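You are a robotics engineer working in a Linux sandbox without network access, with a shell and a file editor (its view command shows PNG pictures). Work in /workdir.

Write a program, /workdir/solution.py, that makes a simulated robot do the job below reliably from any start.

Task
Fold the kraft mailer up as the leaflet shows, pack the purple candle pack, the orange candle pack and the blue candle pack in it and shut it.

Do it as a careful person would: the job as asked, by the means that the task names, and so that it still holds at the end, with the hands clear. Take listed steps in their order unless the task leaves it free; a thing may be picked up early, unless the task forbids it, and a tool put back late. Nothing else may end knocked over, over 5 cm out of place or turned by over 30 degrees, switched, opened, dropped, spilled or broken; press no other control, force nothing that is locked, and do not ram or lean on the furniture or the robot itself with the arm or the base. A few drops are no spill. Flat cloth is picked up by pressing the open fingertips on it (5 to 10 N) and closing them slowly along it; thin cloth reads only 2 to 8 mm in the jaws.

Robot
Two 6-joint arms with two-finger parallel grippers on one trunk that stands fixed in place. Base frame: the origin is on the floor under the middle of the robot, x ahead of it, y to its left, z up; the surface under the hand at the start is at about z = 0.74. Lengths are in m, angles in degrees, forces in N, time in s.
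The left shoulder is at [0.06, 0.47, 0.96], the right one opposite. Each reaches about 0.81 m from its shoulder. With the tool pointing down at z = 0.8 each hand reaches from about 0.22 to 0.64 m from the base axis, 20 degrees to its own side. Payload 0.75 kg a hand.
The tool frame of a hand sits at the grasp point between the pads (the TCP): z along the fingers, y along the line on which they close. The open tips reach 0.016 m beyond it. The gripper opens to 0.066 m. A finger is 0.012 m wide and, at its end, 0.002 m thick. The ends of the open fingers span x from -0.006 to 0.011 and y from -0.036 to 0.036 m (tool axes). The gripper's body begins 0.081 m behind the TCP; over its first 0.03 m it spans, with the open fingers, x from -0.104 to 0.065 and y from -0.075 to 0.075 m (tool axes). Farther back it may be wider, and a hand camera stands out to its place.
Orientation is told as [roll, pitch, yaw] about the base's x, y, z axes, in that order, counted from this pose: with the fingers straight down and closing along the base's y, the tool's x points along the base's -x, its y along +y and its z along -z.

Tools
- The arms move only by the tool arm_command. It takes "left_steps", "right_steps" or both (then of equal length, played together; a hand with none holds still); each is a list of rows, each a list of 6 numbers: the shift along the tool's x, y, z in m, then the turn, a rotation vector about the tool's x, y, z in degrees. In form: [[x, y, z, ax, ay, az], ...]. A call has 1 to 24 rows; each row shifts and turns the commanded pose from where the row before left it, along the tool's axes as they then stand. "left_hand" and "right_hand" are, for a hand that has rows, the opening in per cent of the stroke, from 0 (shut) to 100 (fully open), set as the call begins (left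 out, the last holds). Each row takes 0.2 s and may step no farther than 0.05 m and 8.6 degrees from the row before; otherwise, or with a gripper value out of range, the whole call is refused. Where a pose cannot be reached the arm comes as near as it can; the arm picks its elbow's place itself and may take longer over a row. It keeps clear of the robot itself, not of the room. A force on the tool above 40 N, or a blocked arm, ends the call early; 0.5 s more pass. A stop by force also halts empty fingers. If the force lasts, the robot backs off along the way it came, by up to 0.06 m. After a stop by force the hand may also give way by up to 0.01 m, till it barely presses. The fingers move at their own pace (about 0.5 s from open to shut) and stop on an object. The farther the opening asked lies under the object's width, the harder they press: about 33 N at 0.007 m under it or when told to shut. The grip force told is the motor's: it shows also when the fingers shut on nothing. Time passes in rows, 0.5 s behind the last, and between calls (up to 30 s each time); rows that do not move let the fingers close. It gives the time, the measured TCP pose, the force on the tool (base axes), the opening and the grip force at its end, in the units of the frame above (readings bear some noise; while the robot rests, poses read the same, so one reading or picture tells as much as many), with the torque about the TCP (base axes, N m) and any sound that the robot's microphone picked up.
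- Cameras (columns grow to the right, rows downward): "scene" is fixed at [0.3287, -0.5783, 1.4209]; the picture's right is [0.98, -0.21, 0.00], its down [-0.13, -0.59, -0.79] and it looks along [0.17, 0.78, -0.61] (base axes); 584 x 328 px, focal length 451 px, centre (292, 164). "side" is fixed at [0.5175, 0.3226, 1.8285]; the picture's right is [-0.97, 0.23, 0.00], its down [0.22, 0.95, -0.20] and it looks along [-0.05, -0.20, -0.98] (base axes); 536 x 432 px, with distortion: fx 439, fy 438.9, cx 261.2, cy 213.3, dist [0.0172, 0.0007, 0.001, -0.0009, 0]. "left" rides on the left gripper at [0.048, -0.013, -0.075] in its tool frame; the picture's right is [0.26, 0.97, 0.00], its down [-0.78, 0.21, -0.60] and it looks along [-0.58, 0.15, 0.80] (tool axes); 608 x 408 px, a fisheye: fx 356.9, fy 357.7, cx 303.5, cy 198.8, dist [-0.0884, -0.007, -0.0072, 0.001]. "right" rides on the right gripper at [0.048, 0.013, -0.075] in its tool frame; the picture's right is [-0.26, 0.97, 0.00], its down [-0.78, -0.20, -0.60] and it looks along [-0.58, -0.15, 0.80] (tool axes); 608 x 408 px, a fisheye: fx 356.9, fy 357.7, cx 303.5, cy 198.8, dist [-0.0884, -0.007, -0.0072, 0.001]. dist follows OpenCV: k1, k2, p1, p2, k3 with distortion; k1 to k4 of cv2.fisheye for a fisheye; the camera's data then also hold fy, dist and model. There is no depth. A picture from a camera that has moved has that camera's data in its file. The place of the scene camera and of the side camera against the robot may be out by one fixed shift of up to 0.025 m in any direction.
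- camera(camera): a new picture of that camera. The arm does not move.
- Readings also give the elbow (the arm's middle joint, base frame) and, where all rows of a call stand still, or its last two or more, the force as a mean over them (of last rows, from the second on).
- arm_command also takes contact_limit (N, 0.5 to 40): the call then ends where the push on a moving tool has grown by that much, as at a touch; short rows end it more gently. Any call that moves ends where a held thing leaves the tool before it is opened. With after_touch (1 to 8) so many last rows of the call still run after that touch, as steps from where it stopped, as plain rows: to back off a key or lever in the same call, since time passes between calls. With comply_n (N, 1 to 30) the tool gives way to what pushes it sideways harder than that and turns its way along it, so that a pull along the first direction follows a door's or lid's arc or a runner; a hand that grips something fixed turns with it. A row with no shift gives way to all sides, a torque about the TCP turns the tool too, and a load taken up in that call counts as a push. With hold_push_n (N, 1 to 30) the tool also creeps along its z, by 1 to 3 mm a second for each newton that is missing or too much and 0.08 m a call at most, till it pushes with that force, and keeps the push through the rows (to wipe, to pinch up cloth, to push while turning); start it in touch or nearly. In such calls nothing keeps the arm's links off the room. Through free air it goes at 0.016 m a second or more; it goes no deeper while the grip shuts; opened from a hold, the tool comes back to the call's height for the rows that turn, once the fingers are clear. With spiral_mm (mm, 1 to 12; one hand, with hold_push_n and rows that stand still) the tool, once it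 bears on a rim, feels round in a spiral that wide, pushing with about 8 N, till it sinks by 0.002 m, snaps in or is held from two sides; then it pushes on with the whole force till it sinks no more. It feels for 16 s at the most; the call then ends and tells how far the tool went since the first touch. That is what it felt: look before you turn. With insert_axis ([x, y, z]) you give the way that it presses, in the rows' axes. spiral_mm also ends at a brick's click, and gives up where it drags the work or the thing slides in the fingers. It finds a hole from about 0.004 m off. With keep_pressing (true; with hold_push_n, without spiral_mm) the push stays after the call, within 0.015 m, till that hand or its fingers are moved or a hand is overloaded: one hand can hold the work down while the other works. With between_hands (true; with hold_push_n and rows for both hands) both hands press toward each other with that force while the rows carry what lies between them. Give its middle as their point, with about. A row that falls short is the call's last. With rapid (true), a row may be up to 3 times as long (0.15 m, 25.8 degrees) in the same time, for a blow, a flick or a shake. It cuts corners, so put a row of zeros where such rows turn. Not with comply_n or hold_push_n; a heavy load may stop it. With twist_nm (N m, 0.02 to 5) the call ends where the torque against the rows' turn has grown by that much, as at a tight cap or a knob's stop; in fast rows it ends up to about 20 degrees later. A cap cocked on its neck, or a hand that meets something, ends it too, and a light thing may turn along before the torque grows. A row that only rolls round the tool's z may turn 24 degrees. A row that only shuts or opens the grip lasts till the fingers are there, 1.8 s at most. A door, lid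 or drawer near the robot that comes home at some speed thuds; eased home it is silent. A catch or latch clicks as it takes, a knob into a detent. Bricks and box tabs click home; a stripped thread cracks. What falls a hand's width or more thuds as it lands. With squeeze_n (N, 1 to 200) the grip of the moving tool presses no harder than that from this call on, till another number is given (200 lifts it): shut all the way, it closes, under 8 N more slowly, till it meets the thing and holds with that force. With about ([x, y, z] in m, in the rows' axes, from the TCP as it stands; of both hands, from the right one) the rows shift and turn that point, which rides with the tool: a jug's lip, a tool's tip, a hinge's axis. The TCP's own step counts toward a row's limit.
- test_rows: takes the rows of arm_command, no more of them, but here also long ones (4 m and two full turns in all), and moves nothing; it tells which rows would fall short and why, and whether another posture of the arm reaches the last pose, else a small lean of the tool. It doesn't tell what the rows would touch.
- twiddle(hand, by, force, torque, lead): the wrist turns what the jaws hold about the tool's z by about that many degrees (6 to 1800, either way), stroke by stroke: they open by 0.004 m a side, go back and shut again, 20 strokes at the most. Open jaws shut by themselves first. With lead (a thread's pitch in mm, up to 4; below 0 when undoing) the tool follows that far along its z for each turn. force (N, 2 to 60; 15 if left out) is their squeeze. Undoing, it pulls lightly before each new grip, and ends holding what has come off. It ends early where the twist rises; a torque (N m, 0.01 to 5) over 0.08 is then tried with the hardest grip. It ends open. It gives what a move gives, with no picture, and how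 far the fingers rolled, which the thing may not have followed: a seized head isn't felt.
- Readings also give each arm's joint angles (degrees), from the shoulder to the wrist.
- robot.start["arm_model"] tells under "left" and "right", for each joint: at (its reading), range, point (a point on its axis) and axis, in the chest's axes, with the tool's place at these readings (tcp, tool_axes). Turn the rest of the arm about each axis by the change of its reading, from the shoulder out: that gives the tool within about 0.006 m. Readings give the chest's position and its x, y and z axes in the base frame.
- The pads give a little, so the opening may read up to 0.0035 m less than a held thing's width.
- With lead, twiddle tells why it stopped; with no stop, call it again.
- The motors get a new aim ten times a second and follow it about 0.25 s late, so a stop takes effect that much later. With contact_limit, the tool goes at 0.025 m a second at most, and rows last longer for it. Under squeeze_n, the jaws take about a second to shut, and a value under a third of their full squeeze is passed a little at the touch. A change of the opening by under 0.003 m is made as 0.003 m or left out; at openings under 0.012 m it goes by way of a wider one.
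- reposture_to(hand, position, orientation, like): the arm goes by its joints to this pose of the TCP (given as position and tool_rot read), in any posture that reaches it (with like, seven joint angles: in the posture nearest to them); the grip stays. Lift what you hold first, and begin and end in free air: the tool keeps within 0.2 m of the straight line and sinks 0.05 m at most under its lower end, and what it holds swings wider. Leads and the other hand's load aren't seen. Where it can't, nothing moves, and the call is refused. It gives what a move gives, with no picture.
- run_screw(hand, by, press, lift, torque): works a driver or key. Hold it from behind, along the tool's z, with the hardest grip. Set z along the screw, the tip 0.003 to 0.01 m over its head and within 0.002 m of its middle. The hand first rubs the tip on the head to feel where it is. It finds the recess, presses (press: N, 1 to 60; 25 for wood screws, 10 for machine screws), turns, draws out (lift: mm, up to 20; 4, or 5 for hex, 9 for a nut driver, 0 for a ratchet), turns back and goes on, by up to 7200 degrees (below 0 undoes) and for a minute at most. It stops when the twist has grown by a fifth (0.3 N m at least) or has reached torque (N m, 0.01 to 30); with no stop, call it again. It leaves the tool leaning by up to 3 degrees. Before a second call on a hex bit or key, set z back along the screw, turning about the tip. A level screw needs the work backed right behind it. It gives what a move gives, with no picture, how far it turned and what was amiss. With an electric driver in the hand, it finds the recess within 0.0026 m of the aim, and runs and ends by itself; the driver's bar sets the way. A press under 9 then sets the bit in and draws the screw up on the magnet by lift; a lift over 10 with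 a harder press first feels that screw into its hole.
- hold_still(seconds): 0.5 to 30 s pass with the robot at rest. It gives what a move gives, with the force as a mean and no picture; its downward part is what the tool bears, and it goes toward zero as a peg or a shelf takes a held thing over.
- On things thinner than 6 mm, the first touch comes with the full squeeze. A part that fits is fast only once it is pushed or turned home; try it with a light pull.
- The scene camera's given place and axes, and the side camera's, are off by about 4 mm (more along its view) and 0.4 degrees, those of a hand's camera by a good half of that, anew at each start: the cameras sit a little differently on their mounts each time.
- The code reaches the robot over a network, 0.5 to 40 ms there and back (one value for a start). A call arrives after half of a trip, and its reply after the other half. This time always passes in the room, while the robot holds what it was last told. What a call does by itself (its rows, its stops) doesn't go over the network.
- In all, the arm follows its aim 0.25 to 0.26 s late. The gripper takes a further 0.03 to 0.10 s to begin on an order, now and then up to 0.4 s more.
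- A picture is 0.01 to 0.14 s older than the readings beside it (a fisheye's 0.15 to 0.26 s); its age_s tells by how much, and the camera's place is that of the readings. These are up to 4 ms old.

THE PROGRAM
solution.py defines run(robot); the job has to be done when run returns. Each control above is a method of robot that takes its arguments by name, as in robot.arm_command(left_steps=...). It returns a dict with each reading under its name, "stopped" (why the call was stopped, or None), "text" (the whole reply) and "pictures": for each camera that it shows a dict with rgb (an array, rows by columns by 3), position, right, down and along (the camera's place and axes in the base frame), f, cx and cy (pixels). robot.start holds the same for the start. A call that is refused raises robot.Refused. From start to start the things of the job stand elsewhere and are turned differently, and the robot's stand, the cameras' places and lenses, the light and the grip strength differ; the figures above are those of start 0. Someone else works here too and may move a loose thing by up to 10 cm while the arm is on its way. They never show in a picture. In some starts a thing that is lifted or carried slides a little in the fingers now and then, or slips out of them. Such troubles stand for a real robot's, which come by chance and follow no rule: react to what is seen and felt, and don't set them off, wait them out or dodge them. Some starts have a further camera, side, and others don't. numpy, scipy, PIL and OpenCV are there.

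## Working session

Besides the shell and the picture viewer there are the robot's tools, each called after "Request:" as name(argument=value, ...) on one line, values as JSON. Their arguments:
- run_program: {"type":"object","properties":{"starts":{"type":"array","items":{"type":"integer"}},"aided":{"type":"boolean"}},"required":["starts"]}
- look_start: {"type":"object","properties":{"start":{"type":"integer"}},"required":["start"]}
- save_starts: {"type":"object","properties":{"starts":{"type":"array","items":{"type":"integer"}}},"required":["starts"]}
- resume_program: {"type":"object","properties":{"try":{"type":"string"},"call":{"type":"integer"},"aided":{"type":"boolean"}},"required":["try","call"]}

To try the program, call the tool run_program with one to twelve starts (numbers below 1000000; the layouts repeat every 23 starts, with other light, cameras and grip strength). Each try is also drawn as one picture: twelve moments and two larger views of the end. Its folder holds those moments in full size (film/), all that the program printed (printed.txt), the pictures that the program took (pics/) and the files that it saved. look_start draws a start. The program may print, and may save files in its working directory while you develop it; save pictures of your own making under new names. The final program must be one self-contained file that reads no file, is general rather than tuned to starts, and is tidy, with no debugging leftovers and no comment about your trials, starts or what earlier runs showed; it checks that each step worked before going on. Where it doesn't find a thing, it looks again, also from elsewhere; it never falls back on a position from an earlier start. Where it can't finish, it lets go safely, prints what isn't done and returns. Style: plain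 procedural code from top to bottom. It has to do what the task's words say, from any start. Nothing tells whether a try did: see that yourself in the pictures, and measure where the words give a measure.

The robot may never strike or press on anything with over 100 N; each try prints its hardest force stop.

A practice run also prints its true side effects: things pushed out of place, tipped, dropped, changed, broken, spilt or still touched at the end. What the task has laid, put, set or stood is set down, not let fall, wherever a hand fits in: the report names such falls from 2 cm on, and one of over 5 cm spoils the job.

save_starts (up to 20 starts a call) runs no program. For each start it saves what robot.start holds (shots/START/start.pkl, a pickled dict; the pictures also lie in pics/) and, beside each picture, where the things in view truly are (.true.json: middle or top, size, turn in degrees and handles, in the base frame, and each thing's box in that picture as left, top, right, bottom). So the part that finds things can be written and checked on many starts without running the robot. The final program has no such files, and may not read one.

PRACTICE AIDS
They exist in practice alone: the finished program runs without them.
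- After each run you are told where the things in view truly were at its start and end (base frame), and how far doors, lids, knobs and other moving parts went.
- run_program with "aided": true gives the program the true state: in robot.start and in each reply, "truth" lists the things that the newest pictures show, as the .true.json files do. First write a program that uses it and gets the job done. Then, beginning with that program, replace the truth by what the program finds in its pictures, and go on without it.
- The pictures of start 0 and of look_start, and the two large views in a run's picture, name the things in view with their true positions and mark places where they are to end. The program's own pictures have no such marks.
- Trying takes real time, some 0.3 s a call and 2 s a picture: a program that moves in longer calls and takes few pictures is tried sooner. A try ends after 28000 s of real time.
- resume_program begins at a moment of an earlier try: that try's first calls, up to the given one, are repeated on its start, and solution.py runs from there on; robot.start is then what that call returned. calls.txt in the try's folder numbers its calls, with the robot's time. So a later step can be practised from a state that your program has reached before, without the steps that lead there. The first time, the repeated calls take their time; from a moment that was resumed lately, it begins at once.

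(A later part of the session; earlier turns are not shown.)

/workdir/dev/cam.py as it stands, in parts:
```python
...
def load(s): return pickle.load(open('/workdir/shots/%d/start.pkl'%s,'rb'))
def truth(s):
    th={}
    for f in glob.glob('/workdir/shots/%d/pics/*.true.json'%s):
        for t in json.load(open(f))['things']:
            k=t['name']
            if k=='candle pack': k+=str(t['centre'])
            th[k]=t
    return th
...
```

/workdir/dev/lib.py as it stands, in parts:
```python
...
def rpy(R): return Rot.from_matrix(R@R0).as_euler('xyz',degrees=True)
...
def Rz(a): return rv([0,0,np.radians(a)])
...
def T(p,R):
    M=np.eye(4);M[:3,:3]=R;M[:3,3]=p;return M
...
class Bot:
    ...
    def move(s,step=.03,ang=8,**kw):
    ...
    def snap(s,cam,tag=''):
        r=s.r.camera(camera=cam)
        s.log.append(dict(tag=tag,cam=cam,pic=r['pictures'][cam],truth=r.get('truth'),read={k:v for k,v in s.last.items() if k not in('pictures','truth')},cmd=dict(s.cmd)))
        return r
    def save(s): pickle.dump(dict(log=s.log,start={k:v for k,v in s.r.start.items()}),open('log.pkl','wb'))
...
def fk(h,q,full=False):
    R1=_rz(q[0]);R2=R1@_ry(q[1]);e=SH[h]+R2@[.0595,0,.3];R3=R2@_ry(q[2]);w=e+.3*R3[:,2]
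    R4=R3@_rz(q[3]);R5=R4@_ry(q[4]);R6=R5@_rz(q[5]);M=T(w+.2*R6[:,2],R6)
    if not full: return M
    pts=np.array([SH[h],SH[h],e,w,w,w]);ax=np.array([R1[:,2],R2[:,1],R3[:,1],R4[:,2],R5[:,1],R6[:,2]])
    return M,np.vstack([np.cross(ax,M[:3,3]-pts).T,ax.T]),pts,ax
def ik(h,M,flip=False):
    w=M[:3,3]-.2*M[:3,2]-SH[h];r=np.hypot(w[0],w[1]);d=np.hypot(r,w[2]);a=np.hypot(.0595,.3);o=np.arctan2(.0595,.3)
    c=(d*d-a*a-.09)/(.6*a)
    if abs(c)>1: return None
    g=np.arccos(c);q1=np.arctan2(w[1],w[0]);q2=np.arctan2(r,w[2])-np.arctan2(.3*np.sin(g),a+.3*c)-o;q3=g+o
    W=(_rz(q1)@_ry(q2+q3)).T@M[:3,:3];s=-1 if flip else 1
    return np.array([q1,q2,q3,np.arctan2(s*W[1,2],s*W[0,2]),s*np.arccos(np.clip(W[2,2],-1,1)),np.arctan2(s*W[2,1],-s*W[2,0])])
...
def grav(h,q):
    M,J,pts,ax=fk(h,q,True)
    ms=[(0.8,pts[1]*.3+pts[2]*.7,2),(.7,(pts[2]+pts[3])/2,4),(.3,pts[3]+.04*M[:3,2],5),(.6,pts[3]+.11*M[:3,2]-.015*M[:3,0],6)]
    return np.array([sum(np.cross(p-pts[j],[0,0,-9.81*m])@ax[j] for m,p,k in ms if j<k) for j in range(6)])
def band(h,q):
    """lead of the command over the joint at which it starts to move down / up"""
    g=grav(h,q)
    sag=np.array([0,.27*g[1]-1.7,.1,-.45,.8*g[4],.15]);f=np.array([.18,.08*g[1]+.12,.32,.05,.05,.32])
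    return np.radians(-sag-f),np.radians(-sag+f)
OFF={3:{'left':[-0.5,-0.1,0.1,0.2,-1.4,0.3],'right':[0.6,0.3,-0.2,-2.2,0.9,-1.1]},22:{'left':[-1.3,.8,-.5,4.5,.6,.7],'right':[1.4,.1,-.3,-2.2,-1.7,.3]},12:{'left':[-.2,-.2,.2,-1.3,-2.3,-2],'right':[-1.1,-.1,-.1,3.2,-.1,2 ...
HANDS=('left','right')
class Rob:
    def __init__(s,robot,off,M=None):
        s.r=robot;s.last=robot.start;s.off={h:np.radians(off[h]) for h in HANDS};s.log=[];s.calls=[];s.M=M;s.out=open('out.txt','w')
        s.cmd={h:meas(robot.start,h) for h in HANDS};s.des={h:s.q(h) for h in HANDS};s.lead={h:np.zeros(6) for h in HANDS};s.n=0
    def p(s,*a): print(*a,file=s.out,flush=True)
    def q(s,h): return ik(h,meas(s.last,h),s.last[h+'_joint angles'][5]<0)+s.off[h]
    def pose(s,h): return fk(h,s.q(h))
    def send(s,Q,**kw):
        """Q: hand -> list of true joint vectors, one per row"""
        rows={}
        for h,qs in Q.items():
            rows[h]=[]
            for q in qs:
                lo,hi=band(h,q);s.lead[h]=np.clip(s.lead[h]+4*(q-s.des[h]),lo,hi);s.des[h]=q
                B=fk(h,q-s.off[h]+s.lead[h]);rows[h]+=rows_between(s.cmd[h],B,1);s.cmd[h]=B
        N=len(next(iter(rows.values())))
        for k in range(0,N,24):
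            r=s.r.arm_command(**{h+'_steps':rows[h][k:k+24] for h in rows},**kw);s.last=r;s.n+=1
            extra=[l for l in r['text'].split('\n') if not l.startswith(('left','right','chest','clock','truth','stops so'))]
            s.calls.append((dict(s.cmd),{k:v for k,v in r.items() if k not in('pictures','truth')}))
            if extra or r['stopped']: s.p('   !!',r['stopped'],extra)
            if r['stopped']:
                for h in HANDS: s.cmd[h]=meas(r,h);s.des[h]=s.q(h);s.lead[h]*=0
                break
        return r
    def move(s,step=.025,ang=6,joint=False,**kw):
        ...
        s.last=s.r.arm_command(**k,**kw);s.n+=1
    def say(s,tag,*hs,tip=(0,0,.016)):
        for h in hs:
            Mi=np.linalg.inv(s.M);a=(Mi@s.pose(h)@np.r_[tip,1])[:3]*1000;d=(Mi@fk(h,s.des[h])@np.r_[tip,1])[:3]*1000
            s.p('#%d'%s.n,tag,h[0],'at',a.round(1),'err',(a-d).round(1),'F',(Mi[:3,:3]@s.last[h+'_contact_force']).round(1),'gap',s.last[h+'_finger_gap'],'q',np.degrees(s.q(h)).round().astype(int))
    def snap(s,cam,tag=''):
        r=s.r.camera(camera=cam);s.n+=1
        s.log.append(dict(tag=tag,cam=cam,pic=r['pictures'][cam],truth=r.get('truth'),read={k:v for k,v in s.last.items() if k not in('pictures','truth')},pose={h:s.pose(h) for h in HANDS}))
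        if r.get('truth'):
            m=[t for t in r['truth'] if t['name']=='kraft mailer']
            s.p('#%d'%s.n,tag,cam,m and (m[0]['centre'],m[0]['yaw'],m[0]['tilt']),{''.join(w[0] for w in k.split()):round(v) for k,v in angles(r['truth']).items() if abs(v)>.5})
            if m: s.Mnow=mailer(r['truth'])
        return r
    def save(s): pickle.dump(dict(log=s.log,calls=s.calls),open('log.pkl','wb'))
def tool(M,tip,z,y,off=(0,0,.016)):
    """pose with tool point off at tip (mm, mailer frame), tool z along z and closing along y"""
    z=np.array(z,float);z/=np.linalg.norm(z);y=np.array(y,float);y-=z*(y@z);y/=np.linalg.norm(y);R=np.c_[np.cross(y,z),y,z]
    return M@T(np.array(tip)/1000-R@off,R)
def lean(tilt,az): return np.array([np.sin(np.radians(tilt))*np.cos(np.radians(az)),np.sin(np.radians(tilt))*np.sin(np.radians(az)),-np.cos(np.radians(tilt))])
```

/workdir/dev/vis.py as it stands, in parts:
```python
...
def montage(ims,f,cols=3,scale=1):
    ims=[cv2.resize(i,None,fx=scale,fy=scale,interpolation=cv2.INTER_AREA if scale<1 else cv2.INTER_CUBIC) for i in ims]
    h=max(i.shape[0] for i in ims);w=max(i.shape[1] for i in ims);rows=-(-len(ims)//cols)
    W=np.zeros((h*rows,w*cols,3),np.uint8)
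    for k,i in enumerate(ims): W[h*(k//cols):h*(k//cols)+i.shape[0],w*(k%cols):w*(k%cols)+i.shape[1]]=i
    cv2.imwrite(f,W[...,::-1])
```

```bash
cd /workdir; cat dev/cam.py; cat dev/vis.py; cat dev/t5.py; cat solution.py
```

```text
import numpy as np, cv2, json, pickle, glob
def project(pic,P):
    P=np.asarray(P,float)
    d=P-np.array(pic['position'])
    R=np.array([pic['right'],pic['down'],pic['along']])
    c=d@R.T
    x,y=c[...,0]/c[...,2],c[...,1]/c[...,2]
    k=pic.get('dist');m=pic.get('model')
    if m=='fisheye':
        r=np.hypot(c[...,0],c[...,1])+1e-12;t=np.arctan2(r,c[...,2])
        td=t*(1+k[0]*t**2+k[1]*t**4+k[2]*t**6+k[3]*t**8)
        x,y=c[...,0]/r*td,c[...,1]/r*td
    elif k is not None:
        r2=x*x+y*y;g=1+k[0]*r2+k[1]*r2**2+k[4]*r2**3
        x,y=x*g+2*k[2]*x*y+k[3]*(r2+2*x*x),y*g+k[2]*(r2+2*y*y)+2*k[3]*x*y
    return np.stack([pic['f']*x+pic['cx'],pic.get('fy',pic['f'])*y+pic['cy']],-1)
def ray(pic,uv):
    uv=np.asarray(uv,float).reshape(-1,1,2)
    K=np.array([[pic['f'],0,pic['cx']],[0,pic.get('fy',pic['f']),pic['cy']],[0,0,1]])
    k=pic.get('dist')
    if pic.get('model')=='fisheye': n=cv2.fisheye.undistortPoints(uv,K,np.array(k))
    else: n=cv2.undistortPoints(uv,K,np.array(k if k is not None else [0.]*5))
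    n=n.reshape(-1,2)
    R=np.array([pic['right'],pic['down'],pic['along']])
    d=np.c_[n,np.ones(len(n))]@R
    return d/np.linalg.norm(d,axis=1)[:,None]
def tri(obs):
    A=np.zeros((3,3));b=np.zeros(3)
    for pic,uv in obs:
        d=ray(pic,uv)[0];M=np.eye(3)-np.outer(d,d);A+=M;b+=M@np.array(pic['position'])
    return np.linalg.solve(A,b)
def load(s): return pickle.load(open('/workdir/shots/%d/start.pkl'%s,'rb'))
def truth(s):
    th={}
    for f in glob.glob('/workdir/shots/%d/pics/*.true.json'%s):
        for t in json.load(open(f))['things']:
            k=t['name']
            if k=='candle pack': k+=str(t['centre'])
            th[k]=t
    return th
def loadpic(f):
    p=json.load(open(f[:-4]+'.json')); p['rgb']=cv2.imread(f)[...,::-1].copy(); return p
def rect(pic,c,yaw,x0,x1,y0,y1,res,z=0.743):
    X,Y=np.meshgrid(np.arange(x0,x1,res),np.arange(y1,y0,-res))
    a=np.radians(yaw)
    P=np.stack([c[0]+X*np.cos(a)-Y*np.sin(a),c[1]+X*np.sin(a)+Y*np.cos(a),0*X+z],-1)
    uv=project(pic,P).astype(np.float32)
    return cv2.remap(pic['rgb'],uv[...,0],uv[...,1],cv2.INTER_CUBIC)
from lib import *
from cam import *
from scipy import ndimage as ndi
HALF=[(0,-108.3),(5.5,-109.8),(9.5,-113.6),None,(12,-119),(99,-119),None,(102,-117.7),(127,-115.7),(149,-101.5),(149,-61),(145.5,-57.3),None,(151,-55.3),(169,-55.3),None,(172,-51.7),(239.3,-48),(239.3,-39),None,(239.3,-16),(239.3,16),None,(239.3,39),(239.3,48),(172,51.7),None,(169,55.3),(151,55.3),None,(145.5,57.3),(149,61),(149,101.5),(127,115.7),(108,117.3),None,(110,126.5),(125,138),(137,151),(149,168),(149,199.5),(95,219.5),None,(88,229),(88,266),(84.5,277),(77,283),(70,284.5),(0,284.5)]
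TH=.003
def outline(half=None,ds=4):
    half=half or HALF;P=[];N=[]
    for a,b in zip(half,half[1:]):
        if a is None or b is None: continue
        a=np.array(a,float);b=np.array(b,float);L=np.linalg.norm(b-a);t=(b-a)/L;n=max(1,int(L/ds))
        for i in range(n):
            for s in(1,-1):
                P.append((a+(b-a)*(i+.5)/n)*[s,1]);N.append([t[1]*s,-t[0]])
    return np.c_[np.array(P)/1000,np.zeros(len(P))],np.c_[np.array(N),np.zeros(len(P))]
def campose(p):
    R=np.array([p['right'],p['down'],p['along']]).T;u,_,v=np.linalg.svd(R);return T(p['position'],u@v)
def withpose(p,C):
    q=dict(p);q['position']=C[:3,3];q['right'],q['down'],q['along']=C[:3,:3].T;return q
def feat(rgb):
    f=cv2.GaussianBlur(rgb.astype(np.float32),(0,0),.8)
    return np.log(f[...,0]+6)-.5*np.log(f[...,2]+6)-.5*np.log(f[...,1]+6),f.mean(2)
def step(C,d): return C@T(d[:3],rv(d[3:]))
def pnp(pic,C,half=None,ranges=(45,35,25,16,10,6,4,3,3),dbg=None):
    """C: camera pose in the blank's frame"""
    P0,N=outline(half);k,g=feat(pic['rgb']);H,W=k.shape
    bright=np.percentile(g,80);bad=ndi.binary_dilation(ndi.binary_opening(g<.5*bright,iterations=3),iterations=3).astype(np.float32)
    for rg in ranges:
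        P=P0.copy();P[:,2]=np.where(((C[:3,3]-P)*N).sum(1)>0,0,TH)
        q=withpose(pic,C);uv=project(q,P);tn=project(q,P+.001*np.cross([0,0,1],N))-uv
        n=np.c_[tn[:,1],-tn[:,0]];n/=np.linalg.norm(n,axis=1)[:,None];n*=np.sign(((project(q,P+.001*N)-uv)*n).sum(1))[:,None]
        s=np.arange(-rg-4,rg+4.1,.5);X=(uv[:,None]+s[None,:,None]*n[:,None]).astype(np.float32)
        K=cv2.remap(k,X[...,0],X[...,1],cv2.INTER_LINEAR);B=cv2.remap(bad,X[...,0],X[...,1],cv2.INTER_LINEAR,borderValue=1)
        G=-ndi.gaussian_filter1d(K,2.5,axis=1,order=1)*(ndi.maximum_filter1d(B,7,axis=1)<.1)
        Gw=G*np.exp(-.5*(s/rg)**2);Gw[:,:8]=0;Gw[:,-8:]=0
        j=Gw.argmax(1).clip(1,len(s)-2);i=np.arange(len(j));a,b,c=G[i,j-1],G[i,j],G[i,j+1]
        good=(b>.018)&(b>=a*.97)&(b>=c*.97)&(a>0)&(c>0)&(((P-C[:3,3])@C[:3,2])>.02)
        e=s[j]+.5*np.clip(.5*(a-c)/(a-2*b+c-1e-9),-1,1)
        J=np.stack([((project(withpose(pic,step(C,d)),P)-uv)*n).sum(1)/1e-5 for d in np.eye(6)*1e-5],1)
        J,e=J[good],e[good]
        if len(e)<15: return C,None
        pr=np.diag(1/np.array([.02]*3+[.1]*3)**2)*(max(1,rg/3)**2*4 if rg>5 else .3)
        d=np.zeros(6)
        for it in range(8):
            r=e-J@d;w=1/(1+(r/max(.6,rg/5))**2);A=(J.T*w)@J+pr;d=np.linalg.solve(A,(J.T*w)@e)
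        C=step(C,d)
    if dbg is not None:
        im=pic['rgb'].copy()
        for u,gd in zip(uv,good):
            if 0<=u[0]<W and 0<=u[1]<H: im[int(u[1]+.5)%H,int(u[0]+.5)%W]=(0,0,255) if gd else (255,0,0)
        dbg.append(im)
    vis=(B[:,len(s)//2]<.1).sum()
    return C,dict(n=int((abs(r)<1.5).sum()),vis=int(vis),rms=float(np.sqrt((w*r*r).sum()/w.sum())),cov=np.linalg.inv(A))
def montage(ims,f,cols=3,scale=1):
    ims=[cv2.resize(i,None,fx=scale,fy=scale,interpolation=cv2.INTER_AREA if scale<1 else cv2.INTER_CUBIC) for i in ims]
    h=max(i.shape[0] for i in ims);w=max(i.shape[1] for i in ims);rows=-(-len(ims)//cols)
    W=np.zeros((h*rows,w*cols,3),np.uint8)
    for k,i in enumerate(ims): W[h*(k//cols):h*(k//cols)+i.shape[0],w*(k%cols):w*(k%cols)+i.shape[1]]=i
    cv2.imwrite(f,W[...,::-1])
from vis import *
from scipy.optimize import least_squares
out=pickle.load(open('/tmp/res2.pkl','rb'))
def grav(h,q):
    M,J,pts,ax=fk(h,q,True)
    ms=[(0.8,pts[1]*.3+pts[2]*.7,2),(.7,(pts[2]+pts[3])/2,4),(.3,pts[3]+.04*M[:3,2],5),(.6,pts[3]+.11*M[:3,2]-.015*M[:3,0],6)]
    return np.array([sum(np.cross(p-pts[j],[0,0,-9.81*m])@ax[j] for m,p,k in ms if j<k) for j in range(6)])
for st in out:
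    M=mailer(load(st)['truth']) if 0 else T(truth(st)['kraft mailer']['centre'][:2]+[.74],Rz(truth(st)['kraft mailer']['yaw']))
    for h in('left','right'):
        O=[o for o in out[st] if o[0]==h]
        G=[grav(h,o[1]) for o in O];L=[np.linalg.cholesky(np.linalg.inv(o[5]['cov']*.3+np.diag([.0004]*3+[.002]*3)**2)).T for o in O]
        def f(x,mode,show=False):
            r=[];E=[]
            for o,g,l in zip(O,G,L):
                q=ik(h,o[2]);dq=x[:6].copy()
                if mode>=1: dq+=x[12:18]*g
                if mode>=2: dq+=x[18:24]*np.tanh(g/.05)
                if mode>=3: dq+=x[24:30]*np.sign(ik(h,o[6])-q)
                A=fk(h,q+dq);X=np.linalg.inv(o[2])@o[3]@T(x[6:9],rv(x[9:12]))
                D=np.linalg.inv(M@T([x[30],x[31],0],rv([0,0,x[32]]))@o[4])@A@X;d=np.r_[D[:3,3],Rot.from_matrix(D[:3,:3]).as_rotvec()];r.append(l@d)
                E.append((M@T([x[30],x[31],0],rv([0,0,x[32]]))@o[4]@np.linalg.inv(X))[:3,3]-A[:3,3])
            if show: return np.array(E)*1000
            return np.r_[np.concatenate(r),x[:6]/.03,x[6:9]/.003,x[9:12]/.005,x[12:18]/.02,x[18:30]/.01,x[30:32]/.0004,x[32]/.004]
        for mode in range(4):
            s=least_squares(f,np.zeros(33),args=(mode,),loss='soft_l1',x_scale=.01);x=s.x
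            print(st,h,mode,round(s.cost),len(O),np.sqrt((f(x,mode,True)**2).mean(0)).round(1),'off',np.degrees(x[:6]).round(1),*((('cam',(x[6:9]*1000).round(1),np.degrees(x[9:12]).round(1)),) if mode==0 else ('',)),np.degrees(x[12:12+6*mode]).round(2).tolist())
import sys; sys.path.insert(0,'/workdir/dev')
from lib import *
def run(robot):
    M=np.eye(4);M[2,3]=.74;b=Rob(robot,OFF[3],M)
    try: go(b,M)
    finally: b.save()
def go(b,M):
    b.move(left=tool(M,(400,150,60),lean(20,0),(0,1,0)),right=tool(M,(400,-100,120),lean(20,90),(1,0,0)),joint=True)
    q0={h:ik(h,b.cmd[h]) for h in HANDS}
    for d in list(np.arange(0,2.1,.3))+[2.1,2.1]+list(np.arange(1.8,-.7,-.3))+[-.6,-.6,0,1,5,5,0,0]:
        rows={}
        for h in HANDS:
            B=fk(h,q0[h]+np.radians(d)*np.array([1,-1,1,1,1,1]));rows[h+'_steps']=rows_between(b.cmd[h],B,1 if nrows(b.cmd[h],B,.04)==1 else 4);b.cmd[h]=B
        r=b.r.arm_command(**rows)
        b.p('%.1f'%d,*[(np.degrees(ik(h,meas(r,h))-q0[h])*[1,-1,1,1,1,1]).round(2) for h in HANDS],r['clock'])
```

View /workdir/start0/pics/000_scene.png

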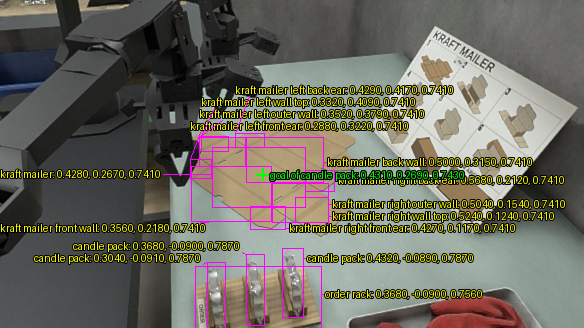

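View /workdir/start0/pics/000_side.png

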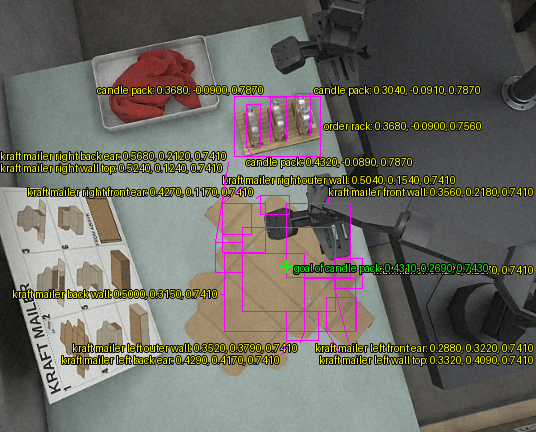

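```bash
cd /workdir; python3 -c "
import sys;sys.path.insert(0,'dev')
from cam import *
for k,t in truth(3).items(): print({a:b for a,b in t.items() if a!='box'})
"; ls pics | head; ls runs/008_start3 runs/004_start3 runs/004_start3/pics; cat dev/t6.py; cat dev/t8.py | head -50
```

```text
{'name': 'kraft mailer', 'centre': [0.362, 0.038, 0.741], 'size': [0.206, 0.108, 0.003], 'yaw': -51.0, 'tilt': 0, 'foot_top_z': [0.74, 0.743]}
{'name': 'candle pack', 'centre': [0.321, -0.263, 0.787], 'size': [0.08, 0.075, 0.017], 'yaw': -179.0, 'tilt': 90, 'foot_top_z': [0.749, 0.824]}
{'name': 'kraft mailer inside', 'top': [0.365, 0.041, 0.743], 'size': [0.162, 0.081], 'yaw': -51.0}
{'name': 'candle pack', 'centre': [0.322, -0.327, 0.787], 'size': [0.08, 0.075, 0.017], 'yaw': -179.0, 'tilt': 90, 'foot_top_z': [0.749, 0.824]}
{'name': 'candle pack', 'centre': [0.324, -0.391, 0.787], 'size': [0.08, 0.075, 0.017], 'yaw': -179.0, 'tilt': 90, 'foot_top_z': [0.749, 0.824]}
{'name': 'kraft mailer front wall', 'centre': [0.295, -0.016, 0.741], 'moves': 'turns', 'axis': [-0.63, 0.78, 0.0], 'pivot': [0.32, 0.004, 0.741], 'now': 0.0, 'shut_open': [90.0, 0.0]}
{'name': 'order rack', 'centre': [0.322, -0.327, 0.756], 'size': [0.12, 0.2, 0.033], 'yaw': -179.0, 'tilt': 0, 'foot_top_z': [0.74, 0.773]}
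{'name': 'kraft mailer left front ear', 'centre': [0.218, 0.08, 0.741], 'handles': [[0.21, 0.097, 0.741]], 'moves': 'turns', 'axis': [0.78, 0.63, 0.0], 'pivot': [0.232, 0.06, 0.741], 'now': -0.0, 'shut_open': [90.0, 0.0]}
{'name': 'kraft mailer right front ear', 'centre': [0.374, -0.112, 0.741], 'handles': [[0.389, -0.123, 0.741]], 'moves': 'turns', 'axis': [-0.78, -0.63, 0.0], 'pivot': [0.358, -0.094, 0.741], 'now': -0.0, 'shut_open': [90.0, 0.0]}
{'name': 'kraft mailer left outer wall', 'centre': [0.277, 0.144, 0.741], 'moves': 'turns', 'axis': [0.78, 0.63, 0.0], 'pivot': [0.297, 0.118, 0.741], 'now': -0.0, 'shut_open': [90.0, 0.0]}
{'name': 'red t-shirt', 'centre': [0.67, -0.457, 0.767], 'corners': [[0.546, -0.514, 0.757], [0.68, -0.562, 0.745], [0.756, -0.392, 0.757], [0.556, -0.378, 0.747]], 'top_z': 0.802, 'own_corners': [[0.644, -0.534, 0.745], [0.567, -0.38, 0.745], [0.695, -0.393, 0.745], [0.683, -0.478, 0.745]], 'lies_open': 0.19, 'neck': [0.697, -0.39, 0.746]}
{'name': 'kraft mailer right outer wall', 'centre': [0.448, -0.067, 0.741], 'moves': 'turns', 'axis': [-0.78, -0.63, 0.0], 'pivot': [0.428, -0.042, 0.741], 'now': -0.0, 'shut_open': [90.0, 0.0]}
{'name': 'kraft mailer back wall', 'centre': [0.43, 0.093, 0.741], 'moves': 'turns', 'axis': [0.63, -0.78, 0.0], 'pivot': [0.404, 0.072, 0.741], 'now': -0.0, 'shut_open': [90.0, 0.0]}
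{'name': 'kraft mailer left wall top', 'centre': [0.254, 0.171, 0.741], 'moves': 'turns', 'axis': [0.78, 0.63, 0.0], 'pivot': [0.256, 0.169, 0.741], 'now': -0.0, 'shut_open': [90.0, 0.0]}
{'name': 'plastic tray', 'centre': [0.65, -0.47, 0.758], 'size': [0.205, 0.3, 0.036], 'yaw': -90.0, 'tilt': 0, 'foot_top_z': [0.74, 0.776]}
{'name': 'kraft mailer left back ear', 'centre': [0.35, 0.188, 0.741], 'handles': [[0.336, 0.199, 0.741]], 'moves': 'turns', 'axis': [0.78, 0.63, 0.0], 'pivot': [0.367, 0.171, 0.741], 'now': 0.0, 'shut_open': [90.0, 0.0]}
runs/004_start3:
calls.txt
film
film.png
log.pkl
pics
printed.txt
solution.py

runs/004_start3/pics:
000_left.json
000_left.png
000_right.json
000_right.png
000_scene.json
000_scene.png
000_side.json
000_side.png
004_scene.json
004_scene.png
005_side.json
005_side.png
008_left.json
008_left.png
011_left.json
011_left.png
015_left.json
015_left.png
018_left.json
018_left.png
022_left.json
022_left.png
025_left.json
025_left.png
028_left.json
028_left.png
031_left.json
031_left.png
035_left.json
035_left.png
038_left.json
038_left.png
041_left.json
041_left.png
044_left.json
044_left.png
048_left.json
048_left.png
051_left.json
051_left.png
054_left.json
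054_left.png
058_left.json
058_left.png
061_left.json
061_left.png
065_left.json
065_left.png
068_left.json
068_left.png
072_left.json
072_left.png
075_left.json
075_left.png
079_left.json
079_left.png
083_right.json
083_right.png
087_right.json
087_right.png
090_right.json
090_right.png
094_right.json
094_right.png
097_right.json
097_right.png
101_right.json
101_right.png
104_right.json
104_right.png
107_right.json
107_right.png
111_right.json
111_right.png
114_right.json
114_right.png
117_right.json
117_right.png
121_right.json
121_right.png
124_right.json
124_right.png
127_right.json
127_right.png
131_right.json
131_right.png
134_right.json
134_right.png
137_right.json
137_right.png
141_right.json
141_right.png
144_right.json
144_right.png
147_right.json
147_right.png
151_right.json
151_right.png
154_right.json
154_right.png

runs/008_start3:
calls.txt
film
film.png
log.pkl
out.txt
pics
printed.txt
solution.py
from vis import *
from scipy.optimize import least_squares
S=[]
for st in (3,22,12):
    D=pickle.load(open('/workdir/runs/005_start%d/log.pkl'%st,'rb'))
    for h in('left','right'):
        L=[l for l in D['log'][2:] if l['cam']==h]
        C=[l['cmd'][h] for l in L];Q=np.array([ik(h,meas(l['read'],h)) for l in L]);Qc=np.array([ik(h,c) for c in C])
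        S.append((h,meas(D['start'],h),C[1:],Q[1:],np.tanh(np.degrees(np.diff(Qc,axis=0))/2),np.array([grav(h,q) for q in Q[1:]])))
def f(x,show=False):
    r=[]
    for i,(h,A,C,Q,sg,G) in enumerate(S):
        d=x[24+6*i:30+6*i];B=T(A[:3,3]+d[:3],rv(d[3:])@A[:3,:3]);X=B@np.linalg.inv(A)
        e=np.degrees(np.array([ik(h,X@c) for c in C])-Q)
        m=x[:6]+x[6:12]*G+sg*(x[12:18]+x[18:24]*np.abs(G))
        r.append(e-m)
        if show: print(h,(d[:3]*1000).round(1),rpy(B[:3,:3]).round(2),rpy(A[:3,:3]).round(2),(e-m).std(0).round(2),(e-m).mean(0).round(2))
    return np.r_[np.concatenate(r).ravel(),x[:24]*.05]
s=least_squares(f,np.zeros(60),x_scale=np.r_[np.ones(24),np.ones(36)*.01],loss='soft_l1',f_scale=.2);f(s.x,True);print(s.x[:24].reshape(4,6))
print(np.vstack([a[5] for a in S]).mean(0),np.vstack([a[5] for a in S]).std(0))
from lib import *
C=pickle.load(open('/workdir/runs/007_start3/log.pkl','rb'))['calls']
h='left'
for cmd,r in C[:4]+C[8:11]+C[26:32]:
    print(cmd[h][:3,3],rpy(cmd[h][:3,:3]).round(1),r[h+'_position'],r[h+'_tool_rot'],np.degrees(ik(h,cmd[h])).round(1),np.degrees(joints(r,h)),r['clock'])
```

View /workdir/m1.png

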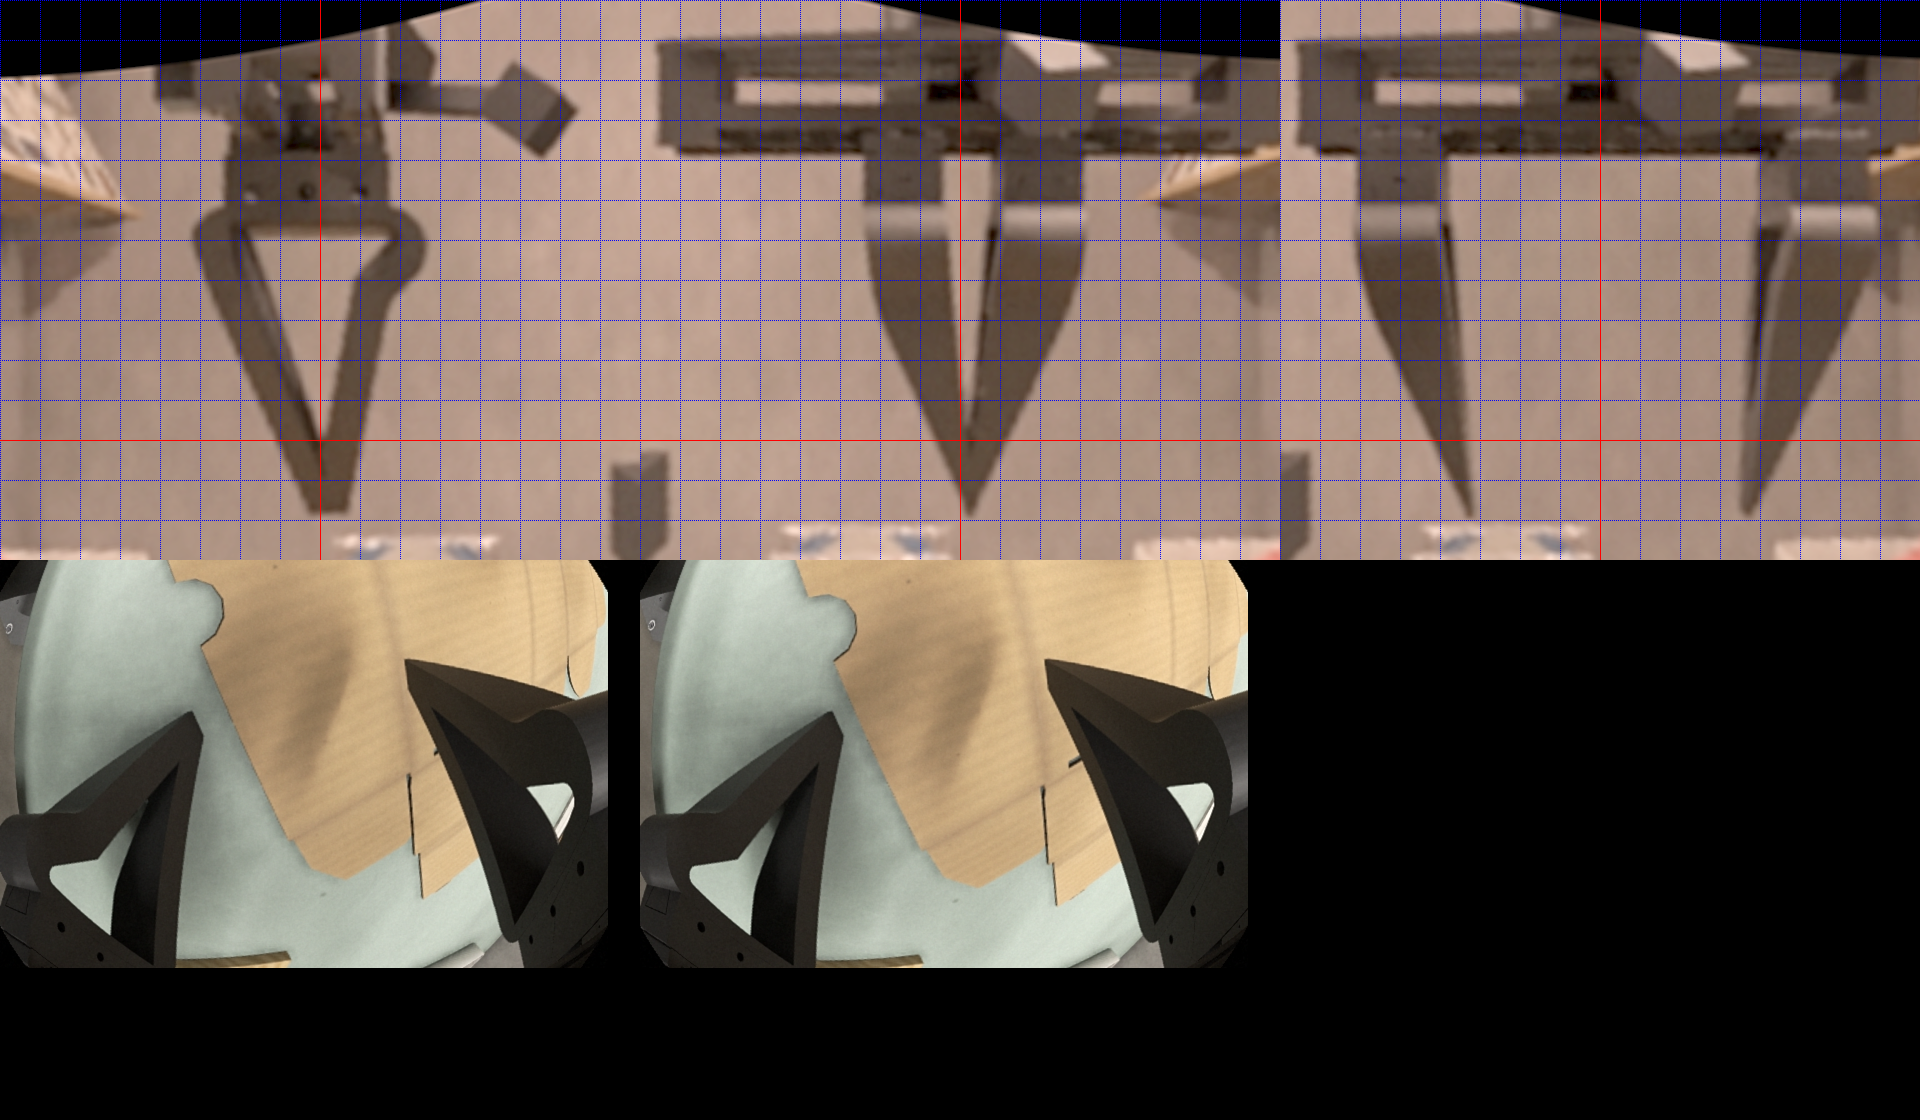

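```bash
cd /workdir; python3 - <<'E'
import re
s=open('dev/lib.py').read()
a=s.index('def band(h,q):');b=s.index('OFF={')
s=s[:a]+'''KJ=np.array([110,230,230,50,100,13.])
def band(h,q):
    """lead of the command over the joint at which it starts to move down / up"""
    G=grav(h,q)
    m=np.array([0,-.53,.40,-.05,.06,0])+np.array([0,-.119,-.225,-.66,-.51,.86])*G
    f=np.maximum(0,np.array([.23,-.06,.25,.05,.03,.34])+np.array([0,.097,.036,.35,.21,-1.])*np.abs(G))
    return np.radians(m-f),np.radians(m+f)
'''+s[b:]
s=s.replace("s.lead={h:np.zeros(6) for h in HANDS};s.n=0","s.lead={h:np.zeros(6) for h in HANDS};s.n=0;s.F={h:np.zeros(3) for h in HANDS}")
s=s.replace("B=fk(h,q-s.off[h]+s.lead[h]);rows[h]+=","B=fk(h,q-s.off[h]+s.lead[h]+s.push(h,q));rows[h]+=")
s=s.replace("    def pose(s,h):","""    def push(s,h,q): return fk(h,q,True)[1][:3].T@s.F[h]/KJ
    def sync(s,h,A):
        q=ik(h,A);B=fk(h,q-s.off[h]);s.last=s.r.reposture_to(hand=h,position=B[:3,3].tolist(),orientation=rpy(B[:3,:3]).tolist());s.n+=1
        s.cmd[h]=B;s.des[h]=s.q(h);s.lead[h]=q-s.des[h];s.p('sync',h,np.degrees(s.lead[h]).round(2),np.degrees(band(h,q)).round(2).tolist(),s.last['clock'])
    def pose(s,h):""")
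s=s.replace("(0,0,.016)","(.002,0,.018)")
open('dev/lib.py','w').write(s)
E
cat > solution.py <<'E'
import sys; sys.path.insert(0,'/workdir/dev')
from lib import *
def run(robot):
    M=T([.362,.038,.74],Rz(-51));b=Rob(robot,OFF[3],M)
    try: go(b,M)
    finally: b.save()
LO=(.002,-.034,.018)
def sc(M,tip,tilt,az=90): return tool(M,tip,lean(tilt,az),lean(tilt+90,az),LO)
def go(b,M):
    pin=lambda z:tool(M,(-60,25,z),lean(25,-20),(0,1,0))
    b.sync('left',pin(120));b.sync('right',sc(M,(45,-125,100),40))
    b.move(left=pin(20),right=sc(M,(45,-126,20),40),left_hand=0);b.say('hover','left');b.say('hover','right',tip=LO)
    b.F['left']=np.array([0,0,-10.]);b.move(left=pin(3),right=sc(M,(45,-126,5),40),step=.006);b.say('pin','left');b.say('hover','right',tip=LO)
    b.F['right']=np.array([0,0,-4.]);b.move(right=sc(M,(45,-126,0),40),step=.003);b.say('touch','right',tip=LO)
    z0=(np.linalg.inv(M)@b.pose('right')@np.r_[LO,1])[2]*1000
    b.snap('right','touch');b.snap('side')
    b.F['right']*=0;b.move(right=sc(M,(45,-126,z0+.8),40),step=.003);b.say('up','right',tip=LO)
    for y in(-122,-119,-116,-113):
        b.move(right=sc(M,(45,y,z0+.8),40),step=.003);b.say('in','right',tip=LO)
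    b.snap('right','in')
    for a,r in((3,59),(6,59),(12,58),(20,55)):
        b.move(right=sc(M,(45,-54-r*np.cos(np.radians(a)),z0+.8+r*np.sin(np.radians(a))),40),step=.003);b.say('rise','right',tip=LO);b.snap('right','rise')
    b.snap('side')
E
python3 - <<'E'
import sys; sys.path.insert(0,'/workdir/dev');sys.path.insert(0,'/workdir')
from solution import *
M=T([.362,.038,.74],Rz(-51))
for y in((0,1,0),(0,-1,0)): print(np.degrees(ik('left',tool(M,(-60,25,3),lean(25,-20),y))))
print(np.degrees(ik('right',sc(M,(45,-125,100),40))),np.degrees(ik('right',sc(M,(45,-125,0),40))))
E
```

```text
[-48.0941  31.3403 113.0507 -37.9131  15.5273  39.5835]
[ -48.0659   31.1868  113.9186  -39.5761   14.9803 -138.6689]
[ 65.5767  14.844  118.4946 -60.5135  19.2914 170.0418] [  65.5767   30.3416  119.7317 -111.9753   18.0659 -136.0335]
```

```bash
cd /workdir; python3 - <<'E'
s=open('solution.py').read()
s=s.replace("LO=(.002,-.034,.018)","LO=(.002,.034,.018)").replace("lean(tilt+90,az),LO","-lean(tilt+90,az),LO").replace("lean(25,-20)","lean(0,-20)")
open('solution.py','w').write(s)
E
python3 - <<'E'
import sys; sys.path.insert(0,'/workdir/dev');sys.path.insert(0,'/workdir')
from solution import *
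M=T([.362,.038,.74],Rz(-51))
print(np.degrees(ik('right',sc(M,(45,-125,100),40))),np.degrees(ik('right',sc(M,(45,-125,0),40))))
E
```

```text
[ 66.1551  15.102  118.0772 -60.3129  19.7364  -9.7505] [  66.1551   30.5202  119.3115 -110.4681   18.2484   42.9072]
```

Request:
run_program(starts=[3], aided=true)

```text
start 3: the program ran to its end; ended at 16 s after 22 calls; force stops 0; side effects: mailer is still touched; picture: runs/009_start3/film.png
truly, at the start (base frame, m): kraft mailer middle [0.362, 0.038, 0.741], turned -51.0 degrees; candle pack middle [0.321, -0.263, 0.787], turned -179.0 degrees; kraft mailer inside top [0.365, 0.041, 0.743], turned -51.0 degrees; candle pack middle [0.322, -0.327, 0.787], turned -179.0 degrees; candle pack middle [0.324, -0.391, 0.787], turned -179.0 degrees; kraft mailer front wall middle [0.295, -0.016, 0.741], turned to 0.0 degrees (shut 90.0, open 0.0); order rack middle [0.322, -0.327, 0.756], turned -179.0 degrees; kraft mailer left front ear middle [0.218, 0.08, 0.741], turned to -0.0 degrees (shut 90.0, open 0.0); kraft mailer right front ear middle [0.374, -0.112, 0.741], turned to -0.0 degrees (shut 90.0, open 0.0); kraft mailer left outer wall middle [0.277, 0.144, 0.741], turned to -0.0 degrees (shut 90.0, open 0.0); red t-shirt middle [0.67, -0.457, 0.767], its own corners (two of the hem, then the upper outer ends) [[0.644, -0.534, 0.745], [0.567, -0.38, 0.745], [0.695, -0.393, 0.745], [0.683, -0.478, 0.745]], the middle of its top edge [0.697, -0.39, 0.746], 19% lying open; kraft mailer right outer wall middle [0.448, -0.067, 0.741], turned to -0.0 degrees (shut 90.0, open 0.0); kraft mailer back wall middle [0.43, 0.093, 0.741], turned to -0.0 degrees (shut 90.0, open 0.0); kraft mailer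 left wall top middle [0.254, 0.171, 0.741], turned to -0.0 degrees (shut 90.0, open 0.0); plastic tray middle [0.65, -0.47, 0.758], turned -90.0 degrees; kraft mailer left back ear middle [0.35, 0.188, 0.741], turned to 0.0 degrees (shut 90.0, open 0.0)
truly, at the end (base frame, m): kraft mailer middle [0.363, 0.038, 0.741], turned -51.0 degrees; candle pack middle [0.321, -0.263, 0.787], turned -179.0 degrees; kraft mailer inside top [0.366, 0.041, 0.743], turned -51.0 degrees; candle pack middle [0.322, -0.327, 0.787], turned -179.0 degrees; candle pack middle [0.324, -0.391, 0.787], turned -179.0 degrees; kraft mailer front wall middle [0.296, -0.016, 0.742], turned to -0.0 degrees (shut 90.0, open 0.0); kraft mailer left outer wall middle [0.277, 0.143, 0.741], turned to 0.0 degrees (shut 90.0, open 0.0); kraft mailer left back ear middle [0.35, 0.188, 0.742], turned to 0.0 degrees (shut 90.0, open 0.0); kraft mailer back wall middle [0.43, 0.093, 0.741], turned to 0.0 degrees (shut 90.0, open 0.0); kraft mailer right front ear middle [0.375, -0.112, 0.742], turned to 0.0 degrees (shut 90.0, open 0.0); kraft mailer left wall top middle [0.254, 0.171, 0.742], turned to -0.0 degrees (shut 90.0, open 0.0); kraft mailer left front ear middle [0.218, 0.08, 0.741], turned to 0.0 degrees (shut 90.0, open 0.0); kraft mailer right outer wall middle [0.448, -0.067, 0.742], turned to 0.0 degrees (shut 90.0, open 0.0); kraft mailer left inner wall middle [0.232, 0.199, 0.742], turned to -0.0 degrees (shut 90.0, open 0.0); kraft mailer left lid wing middle [0.422, 0.236, 0.741], turned to 0.0 degrees (shut 90.0, open 0.0); kraft mailer lid middle [0.496, 0.146, 0.742], turned to -0.0 degrees (shut 90.0, open 0.0)
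truly, parts that move: kraft mailer front wall turns from 90 (shut) to 0 (open) degrees: 0 at the start, 0 to 0 on the way, -0 at the end; kraft mailer left front ear turns from 90 (shut) to 0 (open) degrees: -0 at the start, -0 to -0 on the way, 0 at the end; kraft mailer right front ear turns from 90 (shut) to 0 (open) degrees: -0 at the start, -0 to -0 on the way, 0 at the end; kraft mailer left outer wall turns from 90 (shut) to 0 (open) degrees: -0 at the start, -0 to -0 on the way, 0 at the end; kraft mailer right outer wall turns from 90 (shut) to 0 (open) degrees: -0 at the start, -0 to -0 on the way, 0 at the end; kraft mailer back wall turns from 90 (shut) to 0 (open) degrees: -0 at the start, -0 to -0 on the way, 0 at the end; kraft mailer left wall top turns from 90 (shut) to 0 (open) degrees: -0 at the start, -0 to -0 on the way, -0 at the end; kraft mailer left back ear turns from 90 (shut) to 0 (open) degrees: 0 at the start, 0 to 0 on the way, 0 at the end
```

```bash
cd /workdir; cat runs/009_start3/out.txt; cat > dev/mont.py <<'E'
import sys;sys.path.insert(0,'/workdir/dev')
from vis import *
d=sys.argv[1];d=sorted(glob.glob('/workdir/runs/%03d_*'%int(d)))[0] if d.isdigit() else d
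L=pickle.load(open(d+'/log.pkl','rb'))['log']
idx=eval(sys.argv[2]) if len(sys.argv)>2 else range(len(L))
ims=[]
for i in idx:
    im=L[i]['pic']['rgb'].copy();cv2.putText(im,'%d %s'%(i,L[i]['tag']),(5,20),0,.7,(255,0,0),2);ims.append(im)
montage(ims,'/workdir/m1.png',cols=int(sys.argv[3]) if len(sys.argv)>3 else 3,scale=float(sys.argv[4]) if len(sys.argv)>4 else .8)
E
python3 dev/mont.py 9 "[0,1,2,3,4,6]"
```

```text
sync left [ 0.21 -1.86 -0.06  0.06  0.03  0.5 ] [[-0.23, -2.1, -0.75, -0.1, -0.03, -0.34], [0.23, -0.76, -0.0, 0.0, 0.06, 0.34]] 1.5
sync right [ 0.13 -0.42 -0.04  0.54 -0.11 -1.11] [[-0.23, -1.77, -0.67, -0.21, -0.08, -0.33], [0.23, -0.72, 0.05, -0.03, 0.05, 0.23]] 3.4
#3 hover l at [-58.7  23.7  22.6] err [ 1.3 -1.3  2.6] F [ 2.1 -0.7  3.2] gap 0.0 q [-53  38  90   0  53  -1]
#3 hover r at [  46.2 -126.1   22. ] err [ 1.2 -0.1  2. ] F [0.3 0.8 4.2] gap 0.066 q [  66   27  120 -101   17   33]
#4 pin l at [-67.   24.3   1.7] err [-7.  -0.7 -1.3] F [-1.4 -0.6 18.4] gap 0.0 q [-53  40  90   0  51  -1]
#4 hover r at [  46.1 -126.6    7.8] err [ 1.1 -0.6  2.8] F [ 2.5 -2.5  4. ] gap 0.066 q [  66   29  120 -108   18   40]
#5 touch r at [  45.8 -127.8    0.5] err [ 0.8 -1.8  0.5] F [ 1.5 -4.   8.5] gap 0.066 q [  66   30  120 -111   19   44]
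#6 touch right ([0.362, 0.038, 0.741], -51.0, 0) {}
#7  side ([0.362, 0.038, 0.741], -51.0, 0) {}
#8 up r at [  45.9 -128.3    0.9] err [ 0.9 -2.3 -0.4] F [-1.2  2.1 -4.1] gap 0.066 q [  66   30  120 -110   18   42]
#9 in r at [  46.3 -124.1    2.9] err [ 1.3 -2.1  1.6] F [ 1.8 -6.6  3.9] gap 0.066 q [  66   30  119 -110   18   42]
#10 in r at [  45.6 -120.8    2.2] err [ 0.6 -1.8  0.9] F [ 2.2 -7.2  3.3] gap 0.066 q [  66   31  119 -109   18   41]
#11 in r at [  45.4 -118.1    2.5] err [ 0.4 -2.1  1.2] F [ 3.4 -6.6  2.8] gap 0.066 q [  66   31  118 -108   18   40]
#12 in r at [  45.5 -117.9    2.4] err [ 0.5 -4.9  1.1] F [  4.3 -14.8  10.1] gap 0.066 q [  66   31  118 -107   18   39]
#13 in right ([0.362, 0.038, 0.741], -51.0, 0) {}
#14 rise r at [  45.6 -117.8    2.5] err [ 0.6 -4.8 -1.9] F [-0.6 -4.7 -3.5] gap 0.066 q [  65   31  118 -106   17   37]
#15 rise right ([0.362, 0.038, 0.741], -51.0, 0) {}
#16 rise r at [  46.1 -115.6    7.2] err [ 1.1 -2.9 -0.2] F [ 0.1 -0.5 -5. ] gap 0.066 q [  65   30  118 -105   17   36]
#17 rise right ([0.363, 0.038, 0.741], -51.0, 0) {}
#18 rise r at [  45.8 -112.9   13.5] err [ 0.8 -2.2  0.1] F [-0.9 -1.4 -4.8] gap 0.066 q [  65   29  117 -100   17   31]
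#19 rise right ([0.363, 0.038, 0.741], -51.0, 0) {}
#20 rise r at [  45.1 -107.4   20. ] err [ 0.1 -1.7 -0.1] F [-0.3 -1.8 -4.4] gap 0.066 q [ 65  29 116 -97  16  28]
#21 rise right ([0.363, 0.038, 0.741], -51.0, 0) {}
#22  side ([0.363, 0.038, 0.741], -51.0, 0) {}
```

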